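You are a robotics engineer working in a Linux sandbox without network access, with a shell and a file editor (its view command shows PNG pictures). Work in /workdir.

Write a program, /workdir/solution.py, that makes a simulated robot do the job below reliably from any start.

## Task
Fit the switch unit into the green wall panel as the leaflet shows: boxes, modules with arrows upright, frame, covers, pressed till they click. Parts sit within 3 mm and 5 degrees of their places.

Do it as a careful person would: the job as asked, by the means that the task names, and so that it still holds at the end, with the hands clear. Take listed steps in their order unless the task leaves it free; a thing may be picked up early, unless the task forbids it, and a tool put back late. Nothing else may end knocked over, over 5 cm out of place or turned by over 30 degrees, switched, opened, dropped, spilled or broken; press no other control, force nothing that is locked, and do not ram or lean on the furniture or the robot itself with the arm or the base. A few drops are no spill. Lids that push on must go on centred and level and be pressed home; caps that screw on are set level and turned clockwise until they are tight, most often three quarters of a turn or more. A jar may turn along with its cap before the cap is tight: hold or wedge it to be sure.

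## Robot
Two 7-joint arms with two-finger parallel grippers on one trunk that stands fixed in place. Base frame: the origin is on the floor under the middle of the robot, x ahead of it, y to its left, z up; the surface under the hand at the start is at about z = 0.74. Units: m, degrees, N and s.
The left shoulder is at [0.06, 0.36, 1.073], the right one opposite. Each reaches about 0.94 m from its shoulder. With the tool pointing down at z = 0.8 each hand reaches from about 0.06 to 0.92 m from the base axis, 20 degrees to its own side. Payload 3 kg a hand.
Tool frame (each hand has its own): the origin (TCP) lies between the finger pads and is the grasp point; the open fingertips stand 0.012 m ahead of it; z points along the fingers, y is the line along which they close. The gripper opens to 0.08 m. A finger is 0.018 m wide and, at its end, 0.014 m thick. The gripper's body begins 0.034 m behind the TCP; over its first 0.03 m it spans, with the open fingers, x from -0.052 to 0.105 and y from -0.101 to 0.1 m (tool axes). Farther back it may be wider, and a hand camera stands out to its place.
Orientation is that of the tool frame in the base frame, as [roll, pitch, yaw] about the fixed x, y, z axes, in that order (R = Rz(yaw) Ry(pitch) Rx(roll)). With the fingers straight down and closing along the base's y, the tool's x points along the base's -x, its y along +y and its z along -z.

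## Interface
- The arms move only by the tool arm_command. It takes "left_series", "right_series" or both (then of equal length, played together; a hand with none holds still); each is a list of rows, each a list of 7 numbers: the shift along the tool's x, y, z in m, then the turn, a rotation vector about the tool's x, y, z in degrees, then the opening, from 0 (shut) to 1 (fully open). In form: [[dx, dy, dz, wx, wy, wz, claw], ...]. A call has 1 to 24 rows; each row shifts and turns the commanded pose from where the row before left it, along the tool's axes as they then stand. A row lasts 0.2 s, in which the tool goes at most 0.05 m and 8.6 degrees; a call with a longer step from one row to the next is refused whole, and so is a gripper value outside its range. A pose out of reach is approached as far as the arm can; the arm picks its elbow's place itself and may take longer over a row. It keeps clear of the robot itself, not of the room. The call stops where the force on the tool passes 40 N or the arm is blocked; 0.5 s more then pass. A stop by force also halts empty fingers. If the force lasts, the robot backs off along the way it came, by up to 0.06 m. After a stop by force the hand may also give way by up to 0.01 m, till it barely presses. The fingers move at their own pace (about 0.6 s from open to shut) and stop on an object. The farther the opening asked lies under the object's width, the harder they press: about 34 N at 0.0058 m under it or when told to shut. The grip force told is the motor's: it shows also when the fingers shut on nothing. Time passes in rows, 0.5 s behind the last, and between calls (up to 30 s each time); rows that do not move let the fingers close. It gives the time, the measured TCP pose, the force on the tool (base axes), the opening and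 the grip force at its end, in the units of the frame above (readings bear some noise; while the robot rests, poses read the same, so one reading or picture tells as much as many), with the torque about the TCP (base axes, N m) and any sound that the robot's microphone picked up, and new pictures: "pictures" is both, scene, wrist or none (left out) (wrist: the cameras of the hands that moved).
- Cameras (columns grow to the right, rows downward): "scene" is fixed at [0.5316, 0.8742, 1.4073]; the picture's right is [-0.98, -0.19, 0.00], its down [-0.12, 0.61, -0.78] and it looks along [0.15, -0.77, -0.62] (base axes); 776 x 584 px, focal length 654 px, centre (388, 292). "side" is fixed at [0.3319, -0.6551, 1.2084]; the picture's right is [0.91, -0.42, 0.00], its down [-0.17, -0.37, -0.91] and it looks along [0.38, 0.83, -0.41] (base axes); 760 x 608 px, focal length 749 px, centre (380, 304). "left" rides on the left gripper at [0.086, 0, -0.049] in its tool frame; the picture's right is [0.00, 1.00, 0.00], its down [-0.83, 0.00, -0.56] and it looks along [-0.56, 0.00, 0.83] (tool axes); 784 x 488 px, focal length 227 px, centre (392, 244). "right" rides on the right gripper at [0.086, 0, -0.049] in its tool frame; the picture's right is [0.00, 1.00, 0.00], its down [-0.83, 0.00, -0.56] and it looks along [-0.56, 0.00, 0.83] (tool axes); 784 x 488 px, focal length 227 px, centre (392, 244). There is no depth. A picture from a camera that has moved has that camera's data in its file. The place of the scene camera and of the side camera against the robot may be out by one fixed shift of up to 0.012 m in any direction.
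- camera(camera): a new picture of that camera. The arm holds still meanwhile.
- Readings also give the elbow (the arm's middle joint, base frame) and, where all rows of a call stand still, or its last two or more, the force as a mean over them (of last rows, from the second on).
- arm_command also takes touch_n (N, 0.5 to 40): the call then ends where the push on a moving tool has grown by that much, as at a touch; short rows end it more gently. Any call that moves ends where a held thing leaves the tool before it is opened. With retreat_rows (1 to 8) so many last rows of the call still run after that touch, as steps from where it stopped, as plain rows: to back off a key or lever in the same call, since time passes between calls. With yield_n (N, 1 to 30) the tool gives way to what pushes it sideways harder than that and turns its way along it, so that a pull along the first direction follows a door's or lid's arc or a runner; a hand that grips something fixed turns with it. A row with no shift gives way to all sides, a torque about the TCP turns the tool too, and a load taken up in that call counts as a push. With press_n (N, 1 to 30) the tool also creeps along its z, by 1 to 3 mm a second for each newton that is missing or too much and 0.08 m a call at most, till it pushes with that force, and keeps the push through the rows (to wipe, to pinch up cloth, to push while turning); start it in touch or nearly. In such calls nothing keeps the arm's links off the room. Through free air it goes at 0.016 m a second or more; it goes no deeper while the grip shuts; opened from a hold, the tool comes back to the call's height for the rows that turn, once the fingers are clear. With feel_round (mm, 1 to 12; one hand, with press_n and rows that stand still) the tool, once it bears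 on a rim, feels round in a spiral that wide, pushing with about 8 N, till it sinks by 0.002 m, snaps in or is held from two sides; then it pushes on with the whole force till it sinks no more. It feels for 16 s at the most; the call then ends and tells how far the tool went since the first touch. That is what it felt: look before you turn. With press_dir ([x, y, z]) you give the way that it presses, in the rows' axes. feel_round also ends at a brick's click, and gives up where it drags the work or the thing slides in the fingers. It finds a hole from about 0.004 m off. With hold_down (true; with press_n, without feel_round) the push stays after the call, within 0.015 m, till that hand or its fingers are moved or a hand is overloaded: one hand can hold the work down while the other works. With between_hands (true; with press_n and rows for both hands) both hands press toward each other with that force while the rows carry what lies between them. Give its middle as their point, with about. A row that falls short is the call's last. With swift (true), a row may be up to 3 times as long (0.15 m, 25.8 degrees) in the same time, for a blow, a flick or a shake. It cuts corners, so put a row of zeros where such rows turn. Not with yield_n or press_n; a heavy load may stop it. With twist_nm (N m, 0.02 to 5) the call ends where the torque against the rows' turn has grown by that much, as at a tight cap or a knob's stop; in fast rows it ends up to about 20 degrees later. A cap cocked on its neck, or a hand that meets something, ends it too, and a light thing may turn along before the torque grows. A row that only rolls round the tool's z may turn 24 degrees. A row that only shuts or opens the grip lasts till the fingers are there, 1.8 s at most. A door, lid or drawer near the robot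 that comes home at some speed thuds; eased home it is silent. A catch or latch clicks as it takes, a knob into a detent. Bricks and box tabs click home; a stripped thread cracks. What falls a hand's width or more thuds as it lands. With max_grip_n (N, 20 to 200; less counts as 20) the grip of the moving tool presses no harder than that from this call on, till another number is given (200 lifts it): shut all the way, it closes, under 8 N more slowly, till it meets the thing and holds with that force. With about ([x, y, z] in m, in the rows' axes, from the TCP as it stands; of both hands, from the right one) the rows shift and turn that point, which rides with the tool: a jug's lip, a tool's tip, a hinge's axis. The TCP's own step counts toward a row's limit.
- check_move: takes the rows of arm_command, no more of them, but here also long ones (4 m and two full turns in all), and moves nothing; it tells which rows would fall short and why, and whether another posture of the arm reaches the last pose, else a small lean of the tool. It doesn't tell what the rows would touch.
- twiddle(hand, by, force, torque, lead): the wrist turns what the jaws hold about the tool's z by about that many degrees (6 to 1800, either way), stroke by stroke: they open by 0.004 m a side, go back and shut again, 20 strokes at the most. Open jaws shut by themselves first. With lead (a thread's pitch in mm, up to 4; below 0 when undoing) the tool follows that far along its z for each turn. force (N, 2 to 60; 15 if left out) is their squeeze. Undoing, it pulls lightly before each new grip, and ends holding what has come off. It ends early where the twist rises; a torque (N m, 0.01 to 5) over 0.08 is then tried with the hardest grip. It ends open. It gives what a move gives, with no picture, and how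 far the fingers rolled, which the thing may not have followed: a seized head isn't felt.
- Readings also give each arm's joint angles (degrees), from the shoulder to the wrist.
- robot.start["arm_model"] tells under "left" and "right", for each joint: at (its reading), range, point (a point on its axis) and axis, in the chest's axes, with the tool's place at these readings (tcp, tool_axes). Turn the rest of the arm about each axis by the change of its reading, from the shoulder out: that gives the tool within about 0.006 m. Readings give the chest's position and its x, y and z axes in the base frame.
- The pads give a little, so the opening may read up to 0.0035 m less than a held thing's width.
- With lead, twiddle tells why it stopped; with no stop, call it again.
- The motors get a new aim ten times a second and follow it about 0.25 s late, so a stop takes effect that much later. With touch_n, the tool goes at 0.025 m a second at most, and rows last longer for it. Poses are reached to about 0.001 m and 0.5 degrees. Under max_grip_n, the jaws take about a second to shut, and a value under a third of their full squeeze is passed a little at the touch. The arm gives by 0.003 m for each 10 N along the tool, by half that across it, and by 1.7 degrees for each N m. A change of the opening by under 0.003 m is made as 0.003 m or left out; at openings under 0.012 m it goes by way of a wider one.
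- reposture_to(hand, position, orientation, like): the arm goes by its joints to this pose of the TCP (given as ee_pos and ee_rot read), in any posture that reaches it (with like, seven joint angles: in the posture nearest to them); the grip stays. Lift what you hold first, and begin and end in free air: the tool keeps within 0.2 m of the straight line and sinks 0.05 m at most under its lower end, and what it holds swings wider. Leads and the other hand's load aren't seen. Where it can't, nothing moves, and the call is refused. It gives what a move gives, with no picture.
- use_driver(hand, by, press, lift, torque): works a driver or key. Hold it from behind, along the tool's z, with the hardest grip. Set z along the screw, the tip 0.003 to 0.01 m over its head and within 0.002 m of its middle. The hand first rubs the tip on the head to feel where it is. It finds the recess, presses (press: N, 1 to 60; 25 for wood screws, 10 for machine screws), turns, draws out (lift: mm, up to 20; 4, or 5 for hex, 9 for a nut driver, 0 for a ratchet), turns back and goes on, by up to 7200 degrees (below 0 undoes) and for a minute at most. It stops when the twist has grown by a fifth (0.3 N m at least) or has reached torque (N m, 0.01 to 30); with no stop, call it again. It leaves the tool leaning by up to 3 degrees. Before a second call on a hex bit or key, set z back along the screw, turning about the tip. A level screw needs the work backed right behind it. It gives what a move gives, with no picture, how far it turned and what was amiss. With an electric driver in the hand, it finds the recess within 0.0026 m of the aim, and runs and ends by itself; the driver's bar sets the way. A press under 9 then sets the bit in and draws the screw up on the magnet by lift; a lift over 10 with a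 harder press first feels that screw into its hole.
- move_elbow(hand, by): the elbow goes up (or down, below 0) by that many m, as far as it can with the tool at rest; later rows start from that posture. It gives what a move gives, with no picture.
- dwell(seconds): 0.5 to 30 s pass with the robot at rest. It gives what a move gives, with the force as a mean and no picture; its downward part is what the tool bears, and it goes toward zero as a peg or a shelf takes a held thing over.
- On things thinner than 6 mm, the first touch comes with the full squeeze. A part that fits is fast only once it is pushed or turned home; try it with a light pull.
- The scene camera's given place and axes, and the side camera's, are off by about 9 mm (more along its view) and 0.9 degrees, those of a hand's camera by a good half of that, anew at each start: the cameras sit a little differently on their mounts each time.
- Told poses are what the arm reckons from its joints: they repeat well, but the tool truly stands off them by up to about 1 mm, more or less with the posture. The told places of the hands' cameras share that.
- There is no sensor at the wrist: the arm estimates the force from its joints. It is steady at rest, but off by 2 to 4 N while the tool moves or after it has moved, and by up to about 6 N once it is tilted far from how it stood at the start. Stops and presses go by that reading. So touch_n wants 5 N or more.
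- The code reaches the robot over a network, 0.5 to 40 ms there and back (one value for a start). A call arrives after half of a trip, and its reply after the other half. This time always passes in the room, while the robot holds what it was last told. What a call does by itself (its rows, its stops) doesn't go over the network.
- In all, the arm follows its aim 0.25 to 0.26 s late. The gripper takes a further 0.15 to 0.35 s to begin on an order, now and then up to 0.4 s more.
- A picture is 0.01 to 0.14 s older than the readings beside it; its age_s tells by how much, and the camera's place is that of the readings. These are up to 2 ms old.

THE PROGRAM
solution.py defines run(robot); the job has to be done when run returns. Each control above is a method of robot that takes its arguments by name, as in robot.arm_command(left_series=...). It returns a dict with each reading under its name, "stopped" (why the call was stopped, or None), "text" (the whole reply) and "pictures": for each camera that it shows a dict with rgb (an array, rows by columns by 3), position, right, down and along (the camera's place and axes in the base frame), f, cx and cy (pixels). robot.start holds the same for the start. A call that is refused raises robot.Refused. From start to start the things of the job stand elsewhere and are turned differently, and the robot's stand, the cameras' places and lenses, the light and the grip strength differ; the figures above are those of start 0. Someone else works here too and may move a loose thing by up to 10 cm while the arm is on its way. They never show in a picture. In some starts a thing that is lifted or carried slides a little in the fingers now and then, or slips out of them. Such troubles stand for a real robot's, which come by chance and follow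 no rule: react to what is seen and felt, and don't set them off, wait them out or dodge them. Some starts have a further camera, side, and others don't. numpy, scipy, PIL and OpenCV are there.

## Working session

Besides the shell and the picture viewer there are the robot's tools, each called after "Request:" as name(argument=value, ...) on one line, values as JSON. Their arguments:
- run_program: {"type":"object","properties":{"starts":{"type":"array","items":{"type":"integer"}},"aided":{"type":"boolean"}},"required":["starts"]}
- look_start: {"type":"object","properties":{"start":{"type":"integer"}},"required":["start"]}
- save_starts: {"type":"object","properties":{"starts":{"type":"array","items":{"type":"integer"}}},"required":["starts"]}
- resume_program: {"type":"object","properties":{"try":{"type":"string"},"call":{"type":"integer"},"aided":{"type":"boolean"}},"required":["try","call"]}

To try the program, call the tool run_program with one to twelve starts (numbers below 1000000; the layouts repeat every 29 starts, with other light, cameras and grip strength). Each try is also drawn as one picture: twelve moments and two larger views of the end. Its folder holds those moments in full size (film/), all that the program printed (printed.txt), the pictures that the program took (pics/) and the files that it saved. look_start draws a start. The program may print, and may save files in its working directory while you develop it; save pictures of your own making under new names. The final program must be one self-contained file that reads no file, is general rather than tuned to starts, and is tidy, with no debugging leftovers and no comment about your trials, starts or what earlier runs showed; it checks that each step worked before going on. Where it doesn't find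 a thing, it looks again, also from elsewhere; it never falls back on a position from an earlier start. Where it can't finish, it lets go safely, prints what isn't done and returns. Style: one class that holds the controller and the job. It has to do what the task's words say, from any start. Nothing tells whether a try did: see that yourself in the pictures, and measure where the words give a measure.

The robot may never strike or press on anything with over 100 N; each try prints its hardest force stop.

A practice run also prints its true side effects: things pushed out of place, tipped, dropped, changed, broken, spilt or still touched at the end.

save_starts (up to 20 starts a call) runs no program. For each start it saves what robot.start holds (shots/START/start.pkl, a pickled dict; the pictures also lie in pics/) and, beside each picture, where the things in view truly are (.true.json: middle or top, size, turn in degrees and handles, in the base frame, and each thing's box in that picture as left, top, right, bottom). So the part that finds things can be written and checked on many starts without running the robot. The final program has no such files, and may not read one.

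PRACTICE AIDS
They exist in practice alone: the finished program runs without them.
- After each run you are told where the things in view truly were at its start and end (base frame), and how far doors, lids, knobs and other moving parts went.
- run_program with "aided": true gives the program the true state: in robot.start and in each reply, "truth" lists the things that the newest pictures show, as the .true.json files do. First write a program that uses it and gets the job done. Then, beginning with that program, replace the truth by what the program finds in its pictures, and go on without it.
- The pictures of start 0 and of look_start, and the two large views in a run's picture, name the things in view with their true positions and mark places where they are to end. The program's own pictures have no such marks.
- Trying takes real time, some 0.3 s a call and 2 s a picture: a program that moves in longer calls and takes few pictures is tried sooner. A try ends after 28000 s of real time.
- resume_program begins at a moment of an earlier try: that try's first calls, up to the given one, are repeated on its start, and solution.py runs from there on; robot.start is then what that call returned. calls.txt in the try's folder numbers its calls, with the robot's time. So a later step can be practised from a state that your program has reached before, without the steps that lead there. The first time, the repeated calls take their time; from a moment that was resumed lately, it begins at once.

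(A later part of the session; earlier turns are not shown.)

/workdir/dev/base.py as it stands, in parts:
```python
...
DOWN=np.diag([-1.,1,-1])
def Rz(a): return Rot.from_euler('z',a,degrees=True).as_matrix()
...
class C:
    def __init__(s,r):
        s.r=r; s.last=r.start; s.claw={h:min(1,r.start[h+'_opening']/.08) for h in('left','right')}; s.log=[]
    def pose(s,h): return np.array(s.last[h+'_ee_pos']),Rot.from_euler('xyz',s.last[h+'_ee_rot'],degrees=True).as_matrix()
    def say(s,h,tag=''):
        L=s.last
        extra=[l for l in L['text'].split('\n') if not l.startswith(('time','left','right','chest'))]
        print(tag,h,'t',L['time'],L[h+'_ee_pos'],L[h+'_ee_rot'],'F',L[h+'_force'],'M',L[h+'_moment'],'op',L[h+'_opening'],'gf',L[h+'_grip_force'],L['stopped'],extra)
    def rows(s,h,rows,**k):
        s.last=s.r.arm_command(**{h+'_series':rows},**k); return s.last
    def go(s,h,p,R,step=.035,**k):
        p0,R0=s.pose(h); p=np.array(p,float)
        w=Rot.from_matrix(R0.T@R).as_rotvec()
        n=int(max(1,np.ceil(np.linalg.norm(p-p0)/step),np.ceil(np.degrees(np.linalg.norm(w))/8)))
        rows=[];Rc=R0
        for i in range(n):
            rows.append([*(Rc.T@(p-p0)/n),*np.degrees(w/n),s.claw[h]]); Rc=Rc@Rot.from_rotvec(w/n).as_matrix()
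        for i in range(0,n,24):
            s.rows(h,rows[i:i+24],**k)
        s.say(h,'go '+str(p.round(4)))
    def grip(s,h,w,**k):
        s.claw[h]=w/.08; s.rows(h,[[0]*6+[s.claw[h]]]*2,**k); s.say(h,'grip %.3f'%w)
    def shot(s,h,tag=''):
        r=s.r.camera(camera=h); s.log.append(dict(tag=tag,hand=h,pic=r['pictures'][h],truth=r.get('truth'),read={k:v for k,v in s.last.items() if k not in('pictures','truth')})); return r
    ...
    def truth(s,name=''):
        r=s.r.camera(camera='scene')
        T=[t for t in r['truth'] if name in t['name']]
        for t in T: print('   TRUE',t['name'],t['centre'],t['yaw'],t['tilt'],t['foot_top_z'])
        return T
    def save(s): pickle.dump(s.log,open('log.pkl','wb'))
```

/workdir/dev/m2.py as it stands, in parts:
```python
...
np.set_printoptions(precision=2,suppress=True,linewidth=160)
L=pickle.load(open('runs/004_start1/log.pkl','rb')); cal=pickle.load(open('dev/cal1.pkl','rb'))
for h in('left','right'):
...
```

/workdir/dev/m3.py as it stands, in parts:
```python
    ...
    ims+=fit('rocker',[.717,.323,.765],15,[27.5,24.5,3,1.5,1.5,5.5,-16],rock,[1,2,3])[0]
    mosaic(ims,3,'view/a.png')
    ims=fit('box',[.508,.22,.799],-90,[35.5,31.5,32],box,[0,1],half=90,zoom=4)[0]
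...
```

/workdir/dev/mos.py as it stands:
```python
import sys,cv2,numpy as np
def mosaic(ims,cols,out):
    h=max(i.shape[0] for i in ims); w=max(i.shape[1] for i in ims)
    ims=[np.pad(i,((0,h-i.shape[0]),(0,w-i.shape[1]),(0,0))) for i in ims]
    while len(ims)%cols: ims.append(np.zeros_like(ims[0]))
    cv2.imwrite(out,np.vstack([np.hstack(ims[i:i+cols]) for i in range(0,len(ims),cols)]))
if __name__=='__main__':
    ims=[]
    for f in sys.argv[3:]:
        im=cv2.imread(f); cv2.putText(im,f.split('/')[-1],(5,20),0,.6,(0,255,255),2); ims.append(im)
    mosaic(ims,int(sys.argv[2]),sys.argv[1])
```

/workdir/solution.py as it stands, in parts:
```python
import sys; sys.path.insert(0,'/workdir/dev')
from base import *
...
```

```bash
cd /workdir; cat $(ls -d runs/* | tail -1)/printed.txt | cut -c1-260
```

```text
go [ 0.45 -0.4   1.05] right t 1.4 [0.4495, -0.4003, 1.0503] [179.9, 0.0, -180.0] F [2.0, 1.1, 1.8] M [-0.15, 0.15, 0.06] op 0.08 gf 0.1 None []
   TRUE orange cavity box [0.508, 0.22, 0.775] -63.0 0 [0.752, 0.799]
   TRUE orange cavity box [0.525, 0.32, 0.775] -90.0 0 [0.752, 0.799]
   TRUE orange cavity box [0.63, 0.217, 0.775] -90.0 0 [0.752, 0.799]
grip 0.080 left t 2.4 [0.6273, 0.1246, 1.015] [-180.0, 0.0, 179.9] F [-0.4, 0.5, 0.1] M [-0.17, -0.14, -0.07] op 0.08 gf 0.1 None []
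go [0.508 0.22  0.87 ] left t 4.5 [0.5073, 0.2206, 0.8694] [-179.8, 0.1, -120.1] F [-0.9, 0.0, 1.2] M [0.16, -0.2, 0.08] op 0.08 gf 0.0 None []
   TRUE orange cavity box [0.508, 0.22, 0.775] -63.0 0 [0.752, 0.799]
   TRUE orange cavity box [0.525, 0.32, 0.775] -90.0 0 [0.752, 0.799]
   TRUE orange cavity box [0.63, 0.217, 0.775] -90.0 0 [0.752, 0.799]
go [0.508 0.22  0.84 ] left t 5.3 [0.5087, 0.2195, 0.8408] [179.7, -0.2, -119.9] F [-0.6, 1.3, 0.9] M [-0.25, -0.13, 0.05] op 0.08 gf 0.0 None []
go [0.508 0.22  0.795] left t 7.6 [0.5079, 0.2206, 0.7947] [-179.8, 0.1, -120.0] F [0.3, 0.7, 0.4] M [-0.09, 0.04, -0.02] op 0.08 gf 0.1 None []
grip 0.000 left t 9.2 [0.5078, 0.2208, 0.7946] [-179.8, 0.0, -120.0] F [0.2, 0.8, 0.4] M [-0.12, 0.02, -0.01] op 0.0685 gf 27.5 None []
go [0.508 0.22  0.875] left t 10.4 [0.508, 0.2193, 0.8758] [179.9, 0.3, -120.0] F [0.0, 0.6, -2.1] M [-0.08, -0.09, -0.14] op 0.0685 gf 27.6 None []
go [ 0.55  -0.071  0.875] left t 12.7 [0.5509, -0.0716, 0.8752] [-179.8, 0.1, 180.0] F [-1.1, 2.7, -0.5] M [-0.26, -0.24, -0.01] op 0.0685 gf 27.6 None []
go [ 0.55  -0.071  0.862] left t 13.5 [0.5489, -0.0707, 0.8623] [179.9, -0.1, -179.9] F [-1.0, 0.6, 0.9] M [-0.02, -0.08, 0.16] op 0.0685 gf 27.3 None []
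go [ 0.55  -0.071  0.832] left t 15.3 [0.5501, -0.0708, 0.8322] [179.9, -0.2, -179.9] F [-1.2, 1.0, -0.1] M [-0.19, -0.09, 0.11] op 0.0685 gf 27.9 None []
grip 0.080 left t 16.6 [0.5502, -0.0707, 0.8322] [179.9, -0.2, -179.9] F [-1.2, 1.0, 0.1] M [-0.2, -0.09, 0.11] op 0.08 gf 0.0 None []
   TRUE orange cavity box [0.55, -0.072, 0.795] -127.0 0 [0.772, 0.819]
   TRUE orange cavity box [0.525, 0.32, 0.775] -90.0 0 [0.752, 0.799]
   TRUE orange cavity box [0.63, 0.217, 0.775] -90.0 0 [0.752, 0.799]
go [ 0.55  -0.071  0.86 ] left t 17.5 [0.5508, -0.0705, 0.8588] [-179.8, 0.1, 179.8] F [-1.1, 0.3, -0.5] M [0.01, -0.24, -0.05] op 0.08 gf 0.0 None []
grip 0.058 left t 19.2 [0.5501, -0.0713, 0.8593] [-179.8, 0.1, 179.7] F [-0.8, 1.3, 0.5] M [-0.2, -0.14, -0.08] op 0.058 gf 0.1 None []
go [ 0.55  -0.071  0.82 ] left t 21.3 [0.5506, -0.0715, 0.831] [-179.8, 0.1, 179.7] F [-0.3, 0.8, 1.4] M [0.01, -0.17, 0.0] op 0.058 gf 0.0 stopped in row 2 (left hand): the force on the tool changed by as much as was asked; the commanded pose now lies on the 
push left t 22.0 [0.5505, -0.0714, 0.8308] [-179.8, 0.2, 179.8] F [-0.3, 1.5, 4.6] M [-0.07, -0.07, -0.03] op 0.058 gf 0.2 None []
push left t 22.7 [0.5504, -0.0713, 0.8308] [-179.8, 0.2, 179.7] F [0.3, 0.5, 6.4] M [-0.09, -0.07, -0.06] op 0.058 gf 0.1 None []
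push left t 23.5 [0.5507, -0.0715, 0.8307] [-179.8, 0.3, 179.7] F [-0.6, 1.1, 9.9] M [-0.1, 0.01, -0.03] op 0.058 gf 0.0 None []
push left t 24.2 [0.5508, -0.0715, 0.8307] [-179.8, 0.3, 179.7] F [-1.6, 1.9, 11.7] M [-0.08, 0.0, -0.05] op 0.058 gf 0.2 None []
push left t 24.9 [0.5508, -0.0716, 0.8306] [-179.7, 0.3, 179.7] F [-2.4, 2.5, 13.7] M [-0.06, 0.03, -0.04] op 0.058 gf 0.1 None []
push left t 25.8 [0.5509, -0.0718, 0.8305] [-179.9, 0.3, -179.9] F [-4.3, 4.6, 18.2] M [-0.14, -0.04, -0.03] op 0.058 gf 0.1 None []
go [ 0.55  -0.071  0.87 ] left t 26.7 [0.5494, -0.0697, 0.8612] [179.9, 0.1, 179.7] F [-0.4, 1.1, -2.4] M [-0.17, -0.22, -0.01] op 0.058 gf 0.0 None []
   TRUE orange cavity box [0.55, -0.071, 0.795] -127.0 0 [0.772, 0.819]
   TRUE orange cavity box [0.525, 0.32, 0.775] -90.0 0 [0.752, 0.799]
   TRUE orange cavity box [0.63, 0.217, 0.775] -90.0 0 [0.752, 0.799]
grip 0.080 left t 28.1 [0.5494, -0.0699, 0.8611] [179.9, 0.0, 179.7] F [-0.5, 1.2, -2.4] M [-0.18, -0.22, 0.01] op 0.08 gf 0.1 None []
go [0.63  0.217 0.87 ] left t 30.6 [0.6295, 0.2176, 0.8694] [-179.9, 0.1, -179.9] F [-1.1, 0.8, 0.2] M [-0.09, -0.19, -0.01] op 0.08 gf 0.1 None []
   TRUE orange cavity box [0.55, -0.071, 0.795] -127.0 0 [0.772, 0.819]
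   TRUE orange cavity box [0.525, 0.32, 0.775] -90.0 0 [0.752, 0.799]
   TRUE orange cavity box [0.63, 0.217, 0.775] -90.0 0 [0.752, 0.799]
go [0.63  0.217 0.84 ] left t 31.4 [0.6297, 0.2165, 0.8404] [179.9, -0.6, -179.9] F [-1.0, 1.0, 0.2] M [-0.19, -0.28, 0.21] op 0.08 gf 0.0 None []
go [0.63  0.217 0.795] left t 33.8 [0.6298, 0.2164, 0.7952] [-180.0, 0.1, -179.9] F [-0.7, 1.0, 1.5] M [-0.25, -0.11, 0.14] op 0.08 gf 0.0 None []
grip 0.000 left t 35.1 [0.6297, 0.2164, 0.7952] [-180.0, 0.1, -179.9] F [-0.6, 1.0, 1.4] M [-0.24, -0.12, 0.15] op 0.0695 gf 28.0 None []
go [0.63  0.217 0.875] left t 36.3 [0.6299, 0.2176, 0.8743] [-180.0, 0.1, -179.9] F [-0.8, 1.8, -1.7] M [-0.21, -0.27, -0.05] op 0.0695 gf 28.6 None []
go [0.55  0.    0.875] left t 38.2 [0.5489, 0.0002, 0.8747] [179.8, 0.2, 179.8] F [-2.2, 1.8, -0.6] M [-0.26, -0.41, 0.02] op 0.0695 gf 27.7 None []
go [0.55  0.    0.862] left t 39.0 [0.5511, -0.0, 0.8632] [-179.7, -0.2, 179.8] F [-1.5, 2.1, 1.9] M [-0.3, -0.3, 0.02] op 0.0695 gf 28.4 None []
go [0.55  0.    0.832] left t 40.9 [0.5496, 0.0004, 0.8309] [-180.0, 0.0, -179.8] F [-1.7, -0.1, 1.7] M [-0.08, -0.09, 0.03] op 0.0695 gf 28.4 None []
grip 0.080 left t 42.2 [0.5496, 0.0004, 0.831] [-180.0, 0.0, -179.8] F [-1.6, -0.1, 2.0] M [-0.07, -0.09, 0.05] op 0.08 gf 0.1 None []
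   TRUE orange cavity box [0.55, -0.071, 0.795] -127.0 0 [0.772, 0.819]
   TRUE orange cavity box [0.525, 0.32, 0.775] -90.0 0 [0.752, 0.799]
   TRUE orange cavity box [0.55, 0.0, 0.795] -89.0 0 [0.772, 0.819]
go [0.55 0.   0.86] left t 43.0 [0.5494, -0.0001, 0.86] [-180.0, 0.0, -179.8] F [-1.1, 0.6, -1.0] M [-0.21, -0.13, 0.05] op 0.08 gf 0.1 None []
grip 0.058 left t 44.6 [0.55, -0.0008, 0.8604] [-180.0, 0.0, -179.8] F [-2.1, 0.6, -0.9] M [-0.1, -0.24, 0.11] op 0.058 gf 0.2 None []
go [0.55 0.   0.82] left t 46.7 [0.5504, 0.0004, 0.831] [-180.0, 0.0, -179.8] F [-0.4, 0.7, 0.6] M [-0.12, -0.17, 0.12] op 0.058 gf 0.0 stopped in row 2 (left hand): the force on the tool changed by as much as was asked; the commanded pose now lies on the row'
push left t 47.4 [0.5501, 0.0, 0.8309] [-180.0, 0.1, -179.8] F [0.1, 1.6, 3.6] M [-0.09, -0.17, 0.11] op 0.058 gf 0.1 None []
push left t 48.1 [0.5505, -0.0003, 0.8309] [-179.9, 0.1, -179.9] F [-1.3, 1.7, 5.9] M [-0.09, -0.15, 0.12] op 0.058 gf 0.1 None []
push left t 48.9 [0.5507, -0.0003, 0.8308] [-179.9, 0.2, -179.9] F [-1.1, 1.0, 9.2] M [-0.1, -0.12, 0.1] op 0.058 gf 0.0 None []
push left t 49.6 [0.5509, -0.0003, 0.8307] [-179.9, 0.2, -179.9] F [-1.9, 1.6, 11.4] M [-0.08, -0.12, 0.08] op 0.058 gf 0.1 None []
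push left t 50.4 [0.551, -0.0003, 0.8306] [-179.8, 0.3, -179.8] F [-2.1, 3.5, 15.5] M [-0.1, -0.13, 0.11] op 0.058 gf 0.0 None []
push left t 51.1 [0.5507, -0.0001, 0.8296] [-179.9, 0.2, -179.8] F [-3.8, 4.6, 16.8] M [-0.11, -0.21, 0.09] op 0.0582 gf 0.0 None ['heard: snap']
go [0.55 0.   0.87] left t 52.0 [0.5485, 0.0001, 0.8619] [179.7, -0.1, 179.7] F [-1.6, 0.5, -1.5] M [-0.19, -0.34, 0.12] op 0.058 gf 0.0 None []
   TRUE orange cavity box [0.55, -0.071, 0.795] -125.0 0 [0.772, 0.819]
   TRUE orange cavity box [0.525, 0.32, 0.775] -90.0 0 [0.752, 0.799]
   TRUE orange cavity box [0.55, 0.0, 0.794] -89.0 0 [0.771, 0.817]
grip 0.080 left t 53.4 [0.5486, 0.0001, 0.862] [179.7, 0.0, 179.7] F [-1.8, 0.5, -1.5] M [-0.19, -0.38, 0.11] op 0.08 gf 0.1 None []
go [0.525 0.32  0.87 ] left t 56.0 [0.5256, 0.3202, 0.8692] [-179.9, 0.1, -179.9] F [-2.0, 0.1, 0.3] M [-0.22, -0.4, 0.03] op 0.08 gf 0.1 None []
   TRUE orange cavity box [0.55, -0.071, 0.795] -125.0 0 [0.772, 0.819]
   TRUE orange cavity box [0.525, 0.32, 0.775] -90.0 0 [0.752, 0.799]
   TRUE orange cavity box [0.55, 0.0, 0.794] -89.0 0 [0.771, 0.817]
go [0.525 0.32  0.84 ] left t 56.8 [0.5252, 0.3198, 0.8404] [179.9, 0.1, -179.9] F [-0.6, 0.5, 0.5] M [-0.07, -0.2, 0.09] op 0.08 gf 0.0 None []
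go [0.525 0.32  0.795] left t 59.1 [0.5247, 0.3198, 0.7951] [-179.9, -0.2, 179.8] F [-0.7, 0.6, 1.2] M [-0.11, -0.12, 0.11] op 0.08 gf 0.1 None []
grip 0.000 left t 60.7 [0.5247, 0.3199, 0.795] [-179.9, -0.2, 179.8] F [-0.7, 0.7, 1.1] M [-0.11, -0.11, 0.11] op 0.0695 gf 28.1 None []
go [0.525 0.32  0.875] left t 61.9 [0.5249, 0.3201, 0.8753] [-179.9, -0.3, 179.8] F [-1.1, 1.6, -1.6] M [-0.23, -0.13, -0.13] op 0.0695 gf 28.0 None []
go [0.55  0.071 0.875] left t 64.0 [0.5506, 0.0713, 0.8744] [179.9, 0.1, 179.9] F [-1.6, 2.6, -0.8] M [-0.36, -0.28, 0.12] op 0.0692 gf 27.2 None []
go [0.55  0.071 0.862] left t 64.8 [0.5503, 0.0711, 0.8616] [180.0, 0.2, -179.6] F [-0.4, 0.6, 0.1] M [-0.27, -0.07, 0.0] op 0.0692 gf 27.5 None []
go [0.55  0.071 0.832] left t 66.1 [0.5501, 0.0708, 0.8549] [180.0, 0.3, -179.6] F [-0.9, 0.9, 0.0] M [-0.3, -0.22, 0.09] op 0.069 gf 26.9 stopped in row 1 (left hand): the force on the tool changed by as much as was asked; the commanded pose now lies on the r
grip 0.080 left t 67.5 [0.5502, 0.0706, 0.855] [-179.9, 0.3, -179.6] F [-0.6, 0.4, 0.1] M [-0.32, -0.23, 0.09] op 0.08 gf 0.1 None []
   TRUE orange cavity box [0.55, -0.071, 0.795] -125.0 0 [0.772, 0.819]
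   TRUE orange cavity box [0.55, 0.069, 0.829] -83.0 11 [0.797, 0.86]
   TRUE orange cavity box [0.55, 0.0, 0.794] -89.0 0 [0.771, 0.817]
go [0.55  0.071 0.86 ] left t 68.3 [0.5505, 0.0717, 0.8596] [-180.0, -0.4, -180.0] F [-1.5, 1.9, -2.6] M [-0.34, -0.19, -0.06] op 0.08 gf 0.1 None []
grip 0.058 left t 70.0 [0.55, 0.0716, 0.86] [-180.0, -0.4, -180.0] F [-1.5, 2.2, -2.4] M [-0.34, -0.21, 0.02] op 0.0582 gf 0.2 None []
go [0.55  0.071 0.82 ] left t 72.1 [0.5508, 0.0706, 0.8311] [179.7, 0.0, 179.9] F [-1.9, 1.4, 0.6] M [-0.19, -0.48, 0.04] op 0.0582 gf 0.1 stopped in row 2 (left hand): the force on the tool changed by as much as was asked; the commanded pose now lies on the r
push left t 72.8 [0.5506, 0.071, 0.8309] [179.8, 0.0, 179.9] F [-1.6, 0.8, 3.4] M [-0.26, -0.46, 0.05] op 0.0582 gf 0.2 None []
push left t 73.5 [0.551, 0.0707, 0.8309] [179.9, 0.1, 179.9] F [-2.9, 1.9, 6.5] M [-0.21, -0.42, 0.05] op 0.0582 gf 0.1 None []
push left t 74.3 [0.5512, 0.0707, 0.8309] [-180.0, 0.2, 179.9] F [-2.1, 0.8, 7.9] M [-0.21, -0.42, 0.06] op 0.0582 gf 0.1 None []
push left t 75.0 [0.5512, 0.0706, 0.8308] [-180.0, 0.2, 179.9] F [-2.0, 2.0, 11.7] M [-0.18, -0.43, 0.07] op 0.0582 gf 0.2 None []
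push left t 75.8 [0.5513, 0.0705, 0.8309] [-180.0, 0.2, 179.9] F [-4.3, 2.2, 14.5] M [-0.19, -0.38, 0.06] op 0.0582 gf 0.3 None []
push left t 76.5 [0.5514, 0.0704, 0.8308] [180.0, 0.3, 179.9] F [-4.5, 4.0, 18.8] M [-0.17, -0.41, 0.08] op 0.0582 gf 0.6 None []
go [0.55  0.071 0.87 ] left t 77.6 [0.5486, 0.0718, 0.8612] [179.8, 0.0, 179.9] F [-0.9, 1.3, -1.4] M [-0.23, -0.36, 0.06] op 0.0582 gf 0.0 None []
   TRUE grey triple frame [0.7, 0.0, 0.764] -90.0 0 [0.76, 0.769]
   TRUE orange cavity box [0.55, -0.071, 0.795] -125.0 0 [0.772, 0.819]
   TRUE orange cavity box [0.55, 0.071, 0.795] -80.0 0 [0.772, 0.819]
   TRUE orange cavity box [0.55, 0.0, 0.794] -89.0 0 [0.771, 0.817]
   TRUE black switch module [0.503, -0.303, 0.772] 16.0 0 [0.752, 0.792]
   TRUE rocker cover [0.717, 0.323, 0.761] 15.0 0 [0.752, 0.769]
   TRUE blue dimmer module [0.699, -0.21, 0.772] -92.0 0 [0.752, 0.792]
   TRUE knob cover [0.696, -0.332, 0.764] -33.0 0 [0.752, 0.776]
   TRUE red socket module [0.426, -0.199, 0.76] -100.0 0 [0.74, 0.78]
   TRUE socket cover [0.739, 0.182, 0.761] -57.0 0 [0.752, 0.771]
   TRUE green wall panel [0.55, 0.0, 0.784] -90.0 0 [0.752, 0.816]
   TRUE switch kit board [0.61, 0.0, 0.75] -90.0 0 [0.74, 0.76]
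   TRUE switch unit leaflet [0.923, -0.101, 0.873] -78.0 0 [0.74, 1.005]
go [0.45 0.4  1.05] left t 80.6 [0.4511, 0.4008, 1.0492] [-179.8, -0.2, 179.9] F [-0.7, -0.2, -0.2] M [-0.11, -0.1, -0.02] op 0.0582 gf 0.0 None []
```

```bash
cd /workdir; cat > dev/show.py <<'E'
import sys; sys.path.insert(0,'/workdir/dev')
from mos import *
import pickle,glob
run=sys.argv[1]; L=pickle.load(open(glob.glob(f'runs/{run}*')[0]+'/log.pkl','rb'))
print([(i,l['tag']) for i,l in enumerate(L)])
ims=[]
for i in sys.argv[3:]:
    im=L[int(i)]['pic']['rgb'][...,::-1].copy()
    if im.shape[1]==784: im=im[100:460,150:634].copy()
    cv2.putText(im,f"{i} {L[int(i)]['tag']}",(5,20),0,.6,(0,255,255),2); ims.append(im)
mosaic(ims,int(sys.argv[2]),'view/a.png')
E
python3 dev/show.py 005 3 7 8 9 10 11 13 15 16 17 18 19 20
```

```text
[(0, 'boxpre'), (1, 'boxgrip'), (2, 'boxheld'), (3, 'boxover'), (4, 'boxin'), (5, 'boxfree'), (6, 'boxdone'), (7, 'boxpre'), (8, 'boxgrip'), (9, 'boxheld'), (10, 'boxover'), (11, 'boxin'), (12, 'boxfree'), (13, 'boxdone'), (14, 'boxpre'), (15, 'boxgrip'), (16, 'boxheld'), (17, 'boxover'), (18, 'boxin'), (19, 'boxfree'), (20, 'boxdone')]
```

View /workdir/view/a.png

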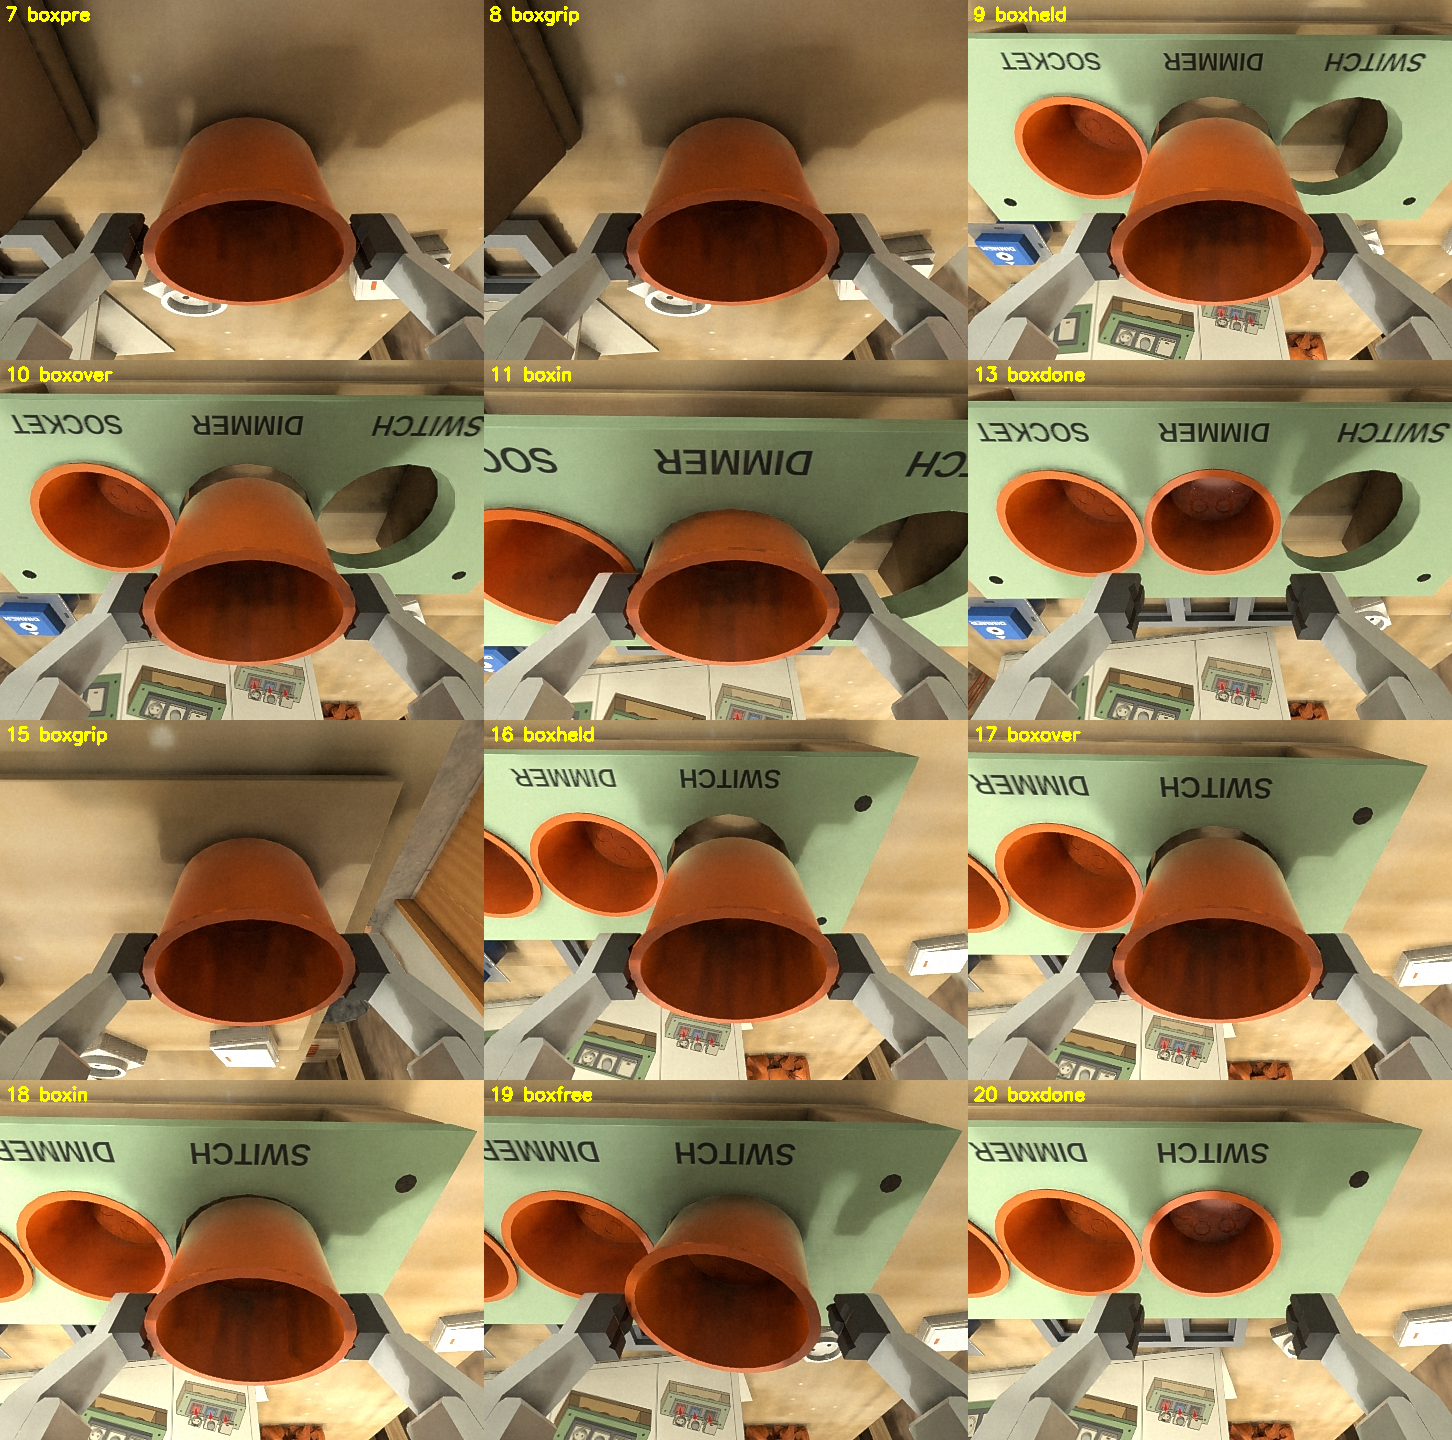

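```bash
cd /workdir; python3 - <<'E'
s=open('dev/base.py').read()
s=s.replace("s.log=[]\n","s.log=[]; s.cmd={h:s.pose(h) for h in('left','right')}\n")
s=s.replace("s.last=s.r.arm_command(**{h+'_series':rows},**k); return s.last","""s.last=s.r.arm_command(**{h+'_series':rows},**k)
        p,R=s.cmd[h]
        for r in rows: p=p+R@r[:3]; R=R@Rot.from_rotvec(r[3:6],degrees=True).as_matrix()
        s.cmd[h]=(s.pose(h)[0],R) if s.last['stopped'] else (p,R)
        return s.last""")
s=s.replace("p0,R0=s.pose(h); p=np","p0,R0=s.cmd[h]; p=np")
s=s.replace("L['stopped'],extra)","(L['stopped'] or '')[:50],[e[:200] for e in extra if not e.startswith('stopped')])")
s+='''
    def push(s,h,fmax=32):
        for i in range(14):
            p,R=s.cmd[h]; s.rows(h,[[*(R.T@[0,0,-.002]),0,0,0,s.claw[h]]]); s.say(h,'  push')
            if 'heard' in s.last['text'] or s.last[h+'_force'][2]>fmax or s.last['stopped']: break
'''
open('dev/base.py','w').write(s)
E
cat > solution.py <<'E'
import sys; sys.path.insert(0,'/workdir/dev')
from base import *
def run(robot):
    c=C(robot); h='left'
    for y in(-.071,.071):
        c.go(h,[.55,y,.87],DOWN); c.go(h,[.55,y,.833],DOWN); c.push(h); c.go(h,[.55,y,.87],DOWN)
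    c.go('left',[.45,.4,1.05],DOWN); h='right'
    for n,y in(('socket module',-.071),('dimmer',0),('switch module',.071)):
        c.grip(h,.06)
        t=c.truth(n)[0]; b=t['centre']
        c.go(h,[b[0],b[1],.87],DOWN)
        t=c.truth(n)[0]; b=t['centre']; yaw=t['yaw']+90; k=round(yaw/90)*90 if n!='switch module' else 90
        R=Rz(yaw-k)@DOWN; top=t['foot_top_z'][1]
        c.go(h,[b[0],b[1],top+.03],R)
        c.go(h,[b[0],b[1],top+.001],R,touch_n=8)
        c.grip(h,0,max_grip_n=40); c.shot(h,'modgrip')
        c.go(h,[b[0],b[1],.875],R); R=Rz(-k)@DOWN
        c.go(h,[.55,y,.868],R); c.shot(h,'modheld')
        c.go(h,[.55,y,.82],R,touch_n=6); c.shot(h,'modin'); c.truth(n)
        c.push(h); c.truth(n)
        c.grip(h,.055); c.go(h,[.55,y,.88],R); c.shot(h,'moddone'); c.truth(n)
    c.grip(h,.03); R=Rz(170)@DOWN
    c.go(h,[.7,-.0355,.88],R); R=Rz(180)@DOWN
    c.go(h,[.7,-.0355,.81],R); c.shot(h,'framepre')
    c.go(h,[.7,-.0355,.776],R,touch_n=6)
    c.grip(h,0,max_grip_n=60); c.shot(h,'framegrip')
    c.go(h,[.7,-.0355,.86],R); c.shot(h,'frameup'); c.truth('frame')
    c.go(h,[.55,-.0355,.86],R); c.shot(h,'frameover'); c.truth('frame')
    c.go(h,[.55,-.0355,.83],R,touch_n=6); c.shot(h,'framein'); c.truth('frame')
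    c.grip(h,.024); c.shot(h,'framefree'); c.truth('frame')
    c.go(h,[.55,-.0355,.88],R); c.shot(h,'framedone')
    c.save()
E
```

```text
(no output)
```

Request:
resume_program(try="005_start1", call=93, aided=true)

```text
start 1: the program ran to its end; ended at 185 s after 119 calls; force stops 1, the hardest at 56 N; side effects: none; picture: runs/006_start1/film.png
truly, at the start (base frame, m): grey triple frame middle [0.7, 0.0, 0.764], turned -90.0 degrees; orange cavity box middle [0.508, 0.22, 0.775], turned -63.0 degrees; orange cavity box middle [0.525, 0.32, 0.775], turned -90.0 degrees; orange cavity box middle [0.63, 0.217, 0.775], turned -90.0 degrees; black switch module middle [0.503, -0.303, 0.772], turned 16.0 degrees; rocker cover middle [0.717, 0.323, 0.761], turned 15.0 degrees; blue dimmer module middle [0.699, -0.21, 0.772], turned -92.0 degrees; knob cover middle [0.696, -0.332, 0.764], turned -33.0 degrees; red socket module middle [0.426, -0.199, 0.76], turned -100.0 degrees; socket cover middle [0.739, 0.182, 0.761], turned -57.0 degrees; green wall panel middle [0.55, 0.0, 0.784], turned -90.0 degrees; switch kit board middle [0.61, 0.0, 0.75], turned -90.0 degrees; switch unit leaflet middle [0.923, -0.101, 0.873], turned -78.0 degrees
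truly, at the end (base frame, m): grey triple frame middle [0.7, 0.0, 0.764], turned -90.0 degrees; orange cavity box middle [0.531, -0.07, 0.794], turned -130.0 degrees; orange cavity box middle [0.543, 0.072, 0.794], turned -84.0 degrees; orange cavity box middle [0.537, 0.001, 0.794], turned -94.0 degrees; black switch module middle [0.543, 0.072, 0.812], turned -97.0 degrees; rocker cover middle [0.717, 0.323, 0.761], turned 15.0 degrees; blue dimmer module middle [0.537, 0.001, 0.811], turned -95.0 degrees; knob cover middle [0.696, -0.332, 0.764], turned -33.0 degrees; red socket module middle [0.531, -0.07, 0.811], turned -95.0 degrees; socket cover middle [0.739, 0.182, 0.761], turned -57.0 degrees; green wall panel middle [0.537, 0.001, 0.784], turned -95.0 degrees; switch kit board middle [0.61, 0.0, 0.75], turned -90.0 degrees; switch unit leaflet middle [0.923, -0.101, 0.873], turned -78.0 degrees
5 right t 168.2 [0.5505, 0.0708, 0.8327] [179.9, 0.1, 90.1] F [0.6, -0.1, 2.4] M [-0.13, -0.06, -0.12] op 0.0552 gf 0.0  []
go [0.55  0.071 0.88 ] right t 169.2 [0.5502, 0.07, 0.88] [179.9, 0.1, 90.1] F [0.1, 1.2, 1.1] M [-0.09, -0.05, -0.08] op 0.0552 gf 0.0  []
   TRUE black switch module [0.55, 0.071, 0.812] -90.0 0 [0.792, 0.832]
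grip 0.030 right t 170.7 [0.5502, 0.0702, 0.8797] [179.9, 0.1, 90.1] F [1.0, 0.2, 1.2] M [0.06, 0.04, -0.03] op 0.0304 gf 0.0  []
go [ 0.7    -0.0355  0.88  ] right t 172.8 [0.5935, 0.0382, 0.8796] [180.0, -0.2, 61.0] F [0.9, 1.2, 1.2] M [-0.16, -0.07, 0.05] op 0.0304 gf 0.0  []
go [ 0.7    -0.0355  0.81  ] right t 173.8 [0.5941, 0.0384, 0.8426] [-179.7, 0.1, 66.6] F [0.4, -0.7, 2.3] M [-0.04, 0.02, 0.15] op 0.0304 gf 0.1 stopped in row 2 (right hand): the force on the to ['stops so far: 1, the hardest at 56 N']
go [ 0.7    -0.0355  0.776 ] right t 175.8 [0.614, 0.0506, 0.8314] [-179.7, 0.1, 66.5] F [-0.2, -0.6, 2.6] M [0.05, -0.08, -0.14] op 0.0304 gf 0.6 stopped in row 2 (right hand): the force on the to ['stops so far: 1, the hardest at 56 N']
grip 0.000 right t 177.9 [0.6134, 0.0513, 0.8318] [-179.7, 0.1, 66.5] F [-0.9, -1.6, -0.1] M [0.16, -0.25, -0.08] op 0.0 gf 25.6  ['stops so far: 1, the hardest at 56 N']
go [ 0.7    -0.0355  0.86  ] right t 179.1 [0.6497, 0.0679, 0.841] [-179.7, 0.1, 66.5] F [-0.6, -0.4, 0.9] M [0.07, -0.13, -0.14] op 0.0 gf 25.8  ['stops so far: 1, the hardest at 56 N']
   TRUE grey triple frame [0.7, 0.0, 0.764] -90.0 0 [0.76, 0.769]
go [ 0.55   -0.0355  0.86  ] right t 180.8 [0.5903, -0.0707, 0.8404] [-179.7, -0.1, 66.5] F [0.9, -0.4, 0.8] M [-0.09, -0.03, 0.0] op 0.0 gf 25.3  ['stops so far: 1, the hardest at 56 N']
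   TRUE grey triple frame [0.7, 0.0, 0.764] -90.0 0 [0.76, 0.769]
go [ 0.55   -0.0355  0.83  ] right t 182.2 [0.5904, -0.0703, 0.8314] [-179.7, 0.1, 66.5] F [0.9, -0.7, 3.0] M [0.01, -0.15, 0.04] op 0.0 gf 26.8 stopped in row 1 (right hand): the force on the to ['stops so far: 1, the hardest at 56 N']
   TRUE grey triple frame [0.7, 0.0, 0.764] -90.0 0 [0.76, 0.769]
grip 0.024 right t 183.6 [0.5916, -0.072, 0.8319] [-179.9, 0.1, 66.9] F [2.8, -1.9, 1.7] M [-0.22, -0.16, 0.03] op 0.0235 gf 0.0  ['stops so far: 1, the hardest at 56 N']
   TRUE grey triple frame [0.7, 0.0, 0.764] -90.0 0 [0.76, 0.769]
go [ 0.55   -0.0355  0.88  ] right t 184.8 [0.543, -0.0941, 0.8796] [-179.8, 0.0, 66.9] F [1.6, 1.0, -0.2] M [-0.07, 0.19, -0.09] op 0.0239 gf 0.0  ['stops so far: 1, the hardest at 56 N']
```

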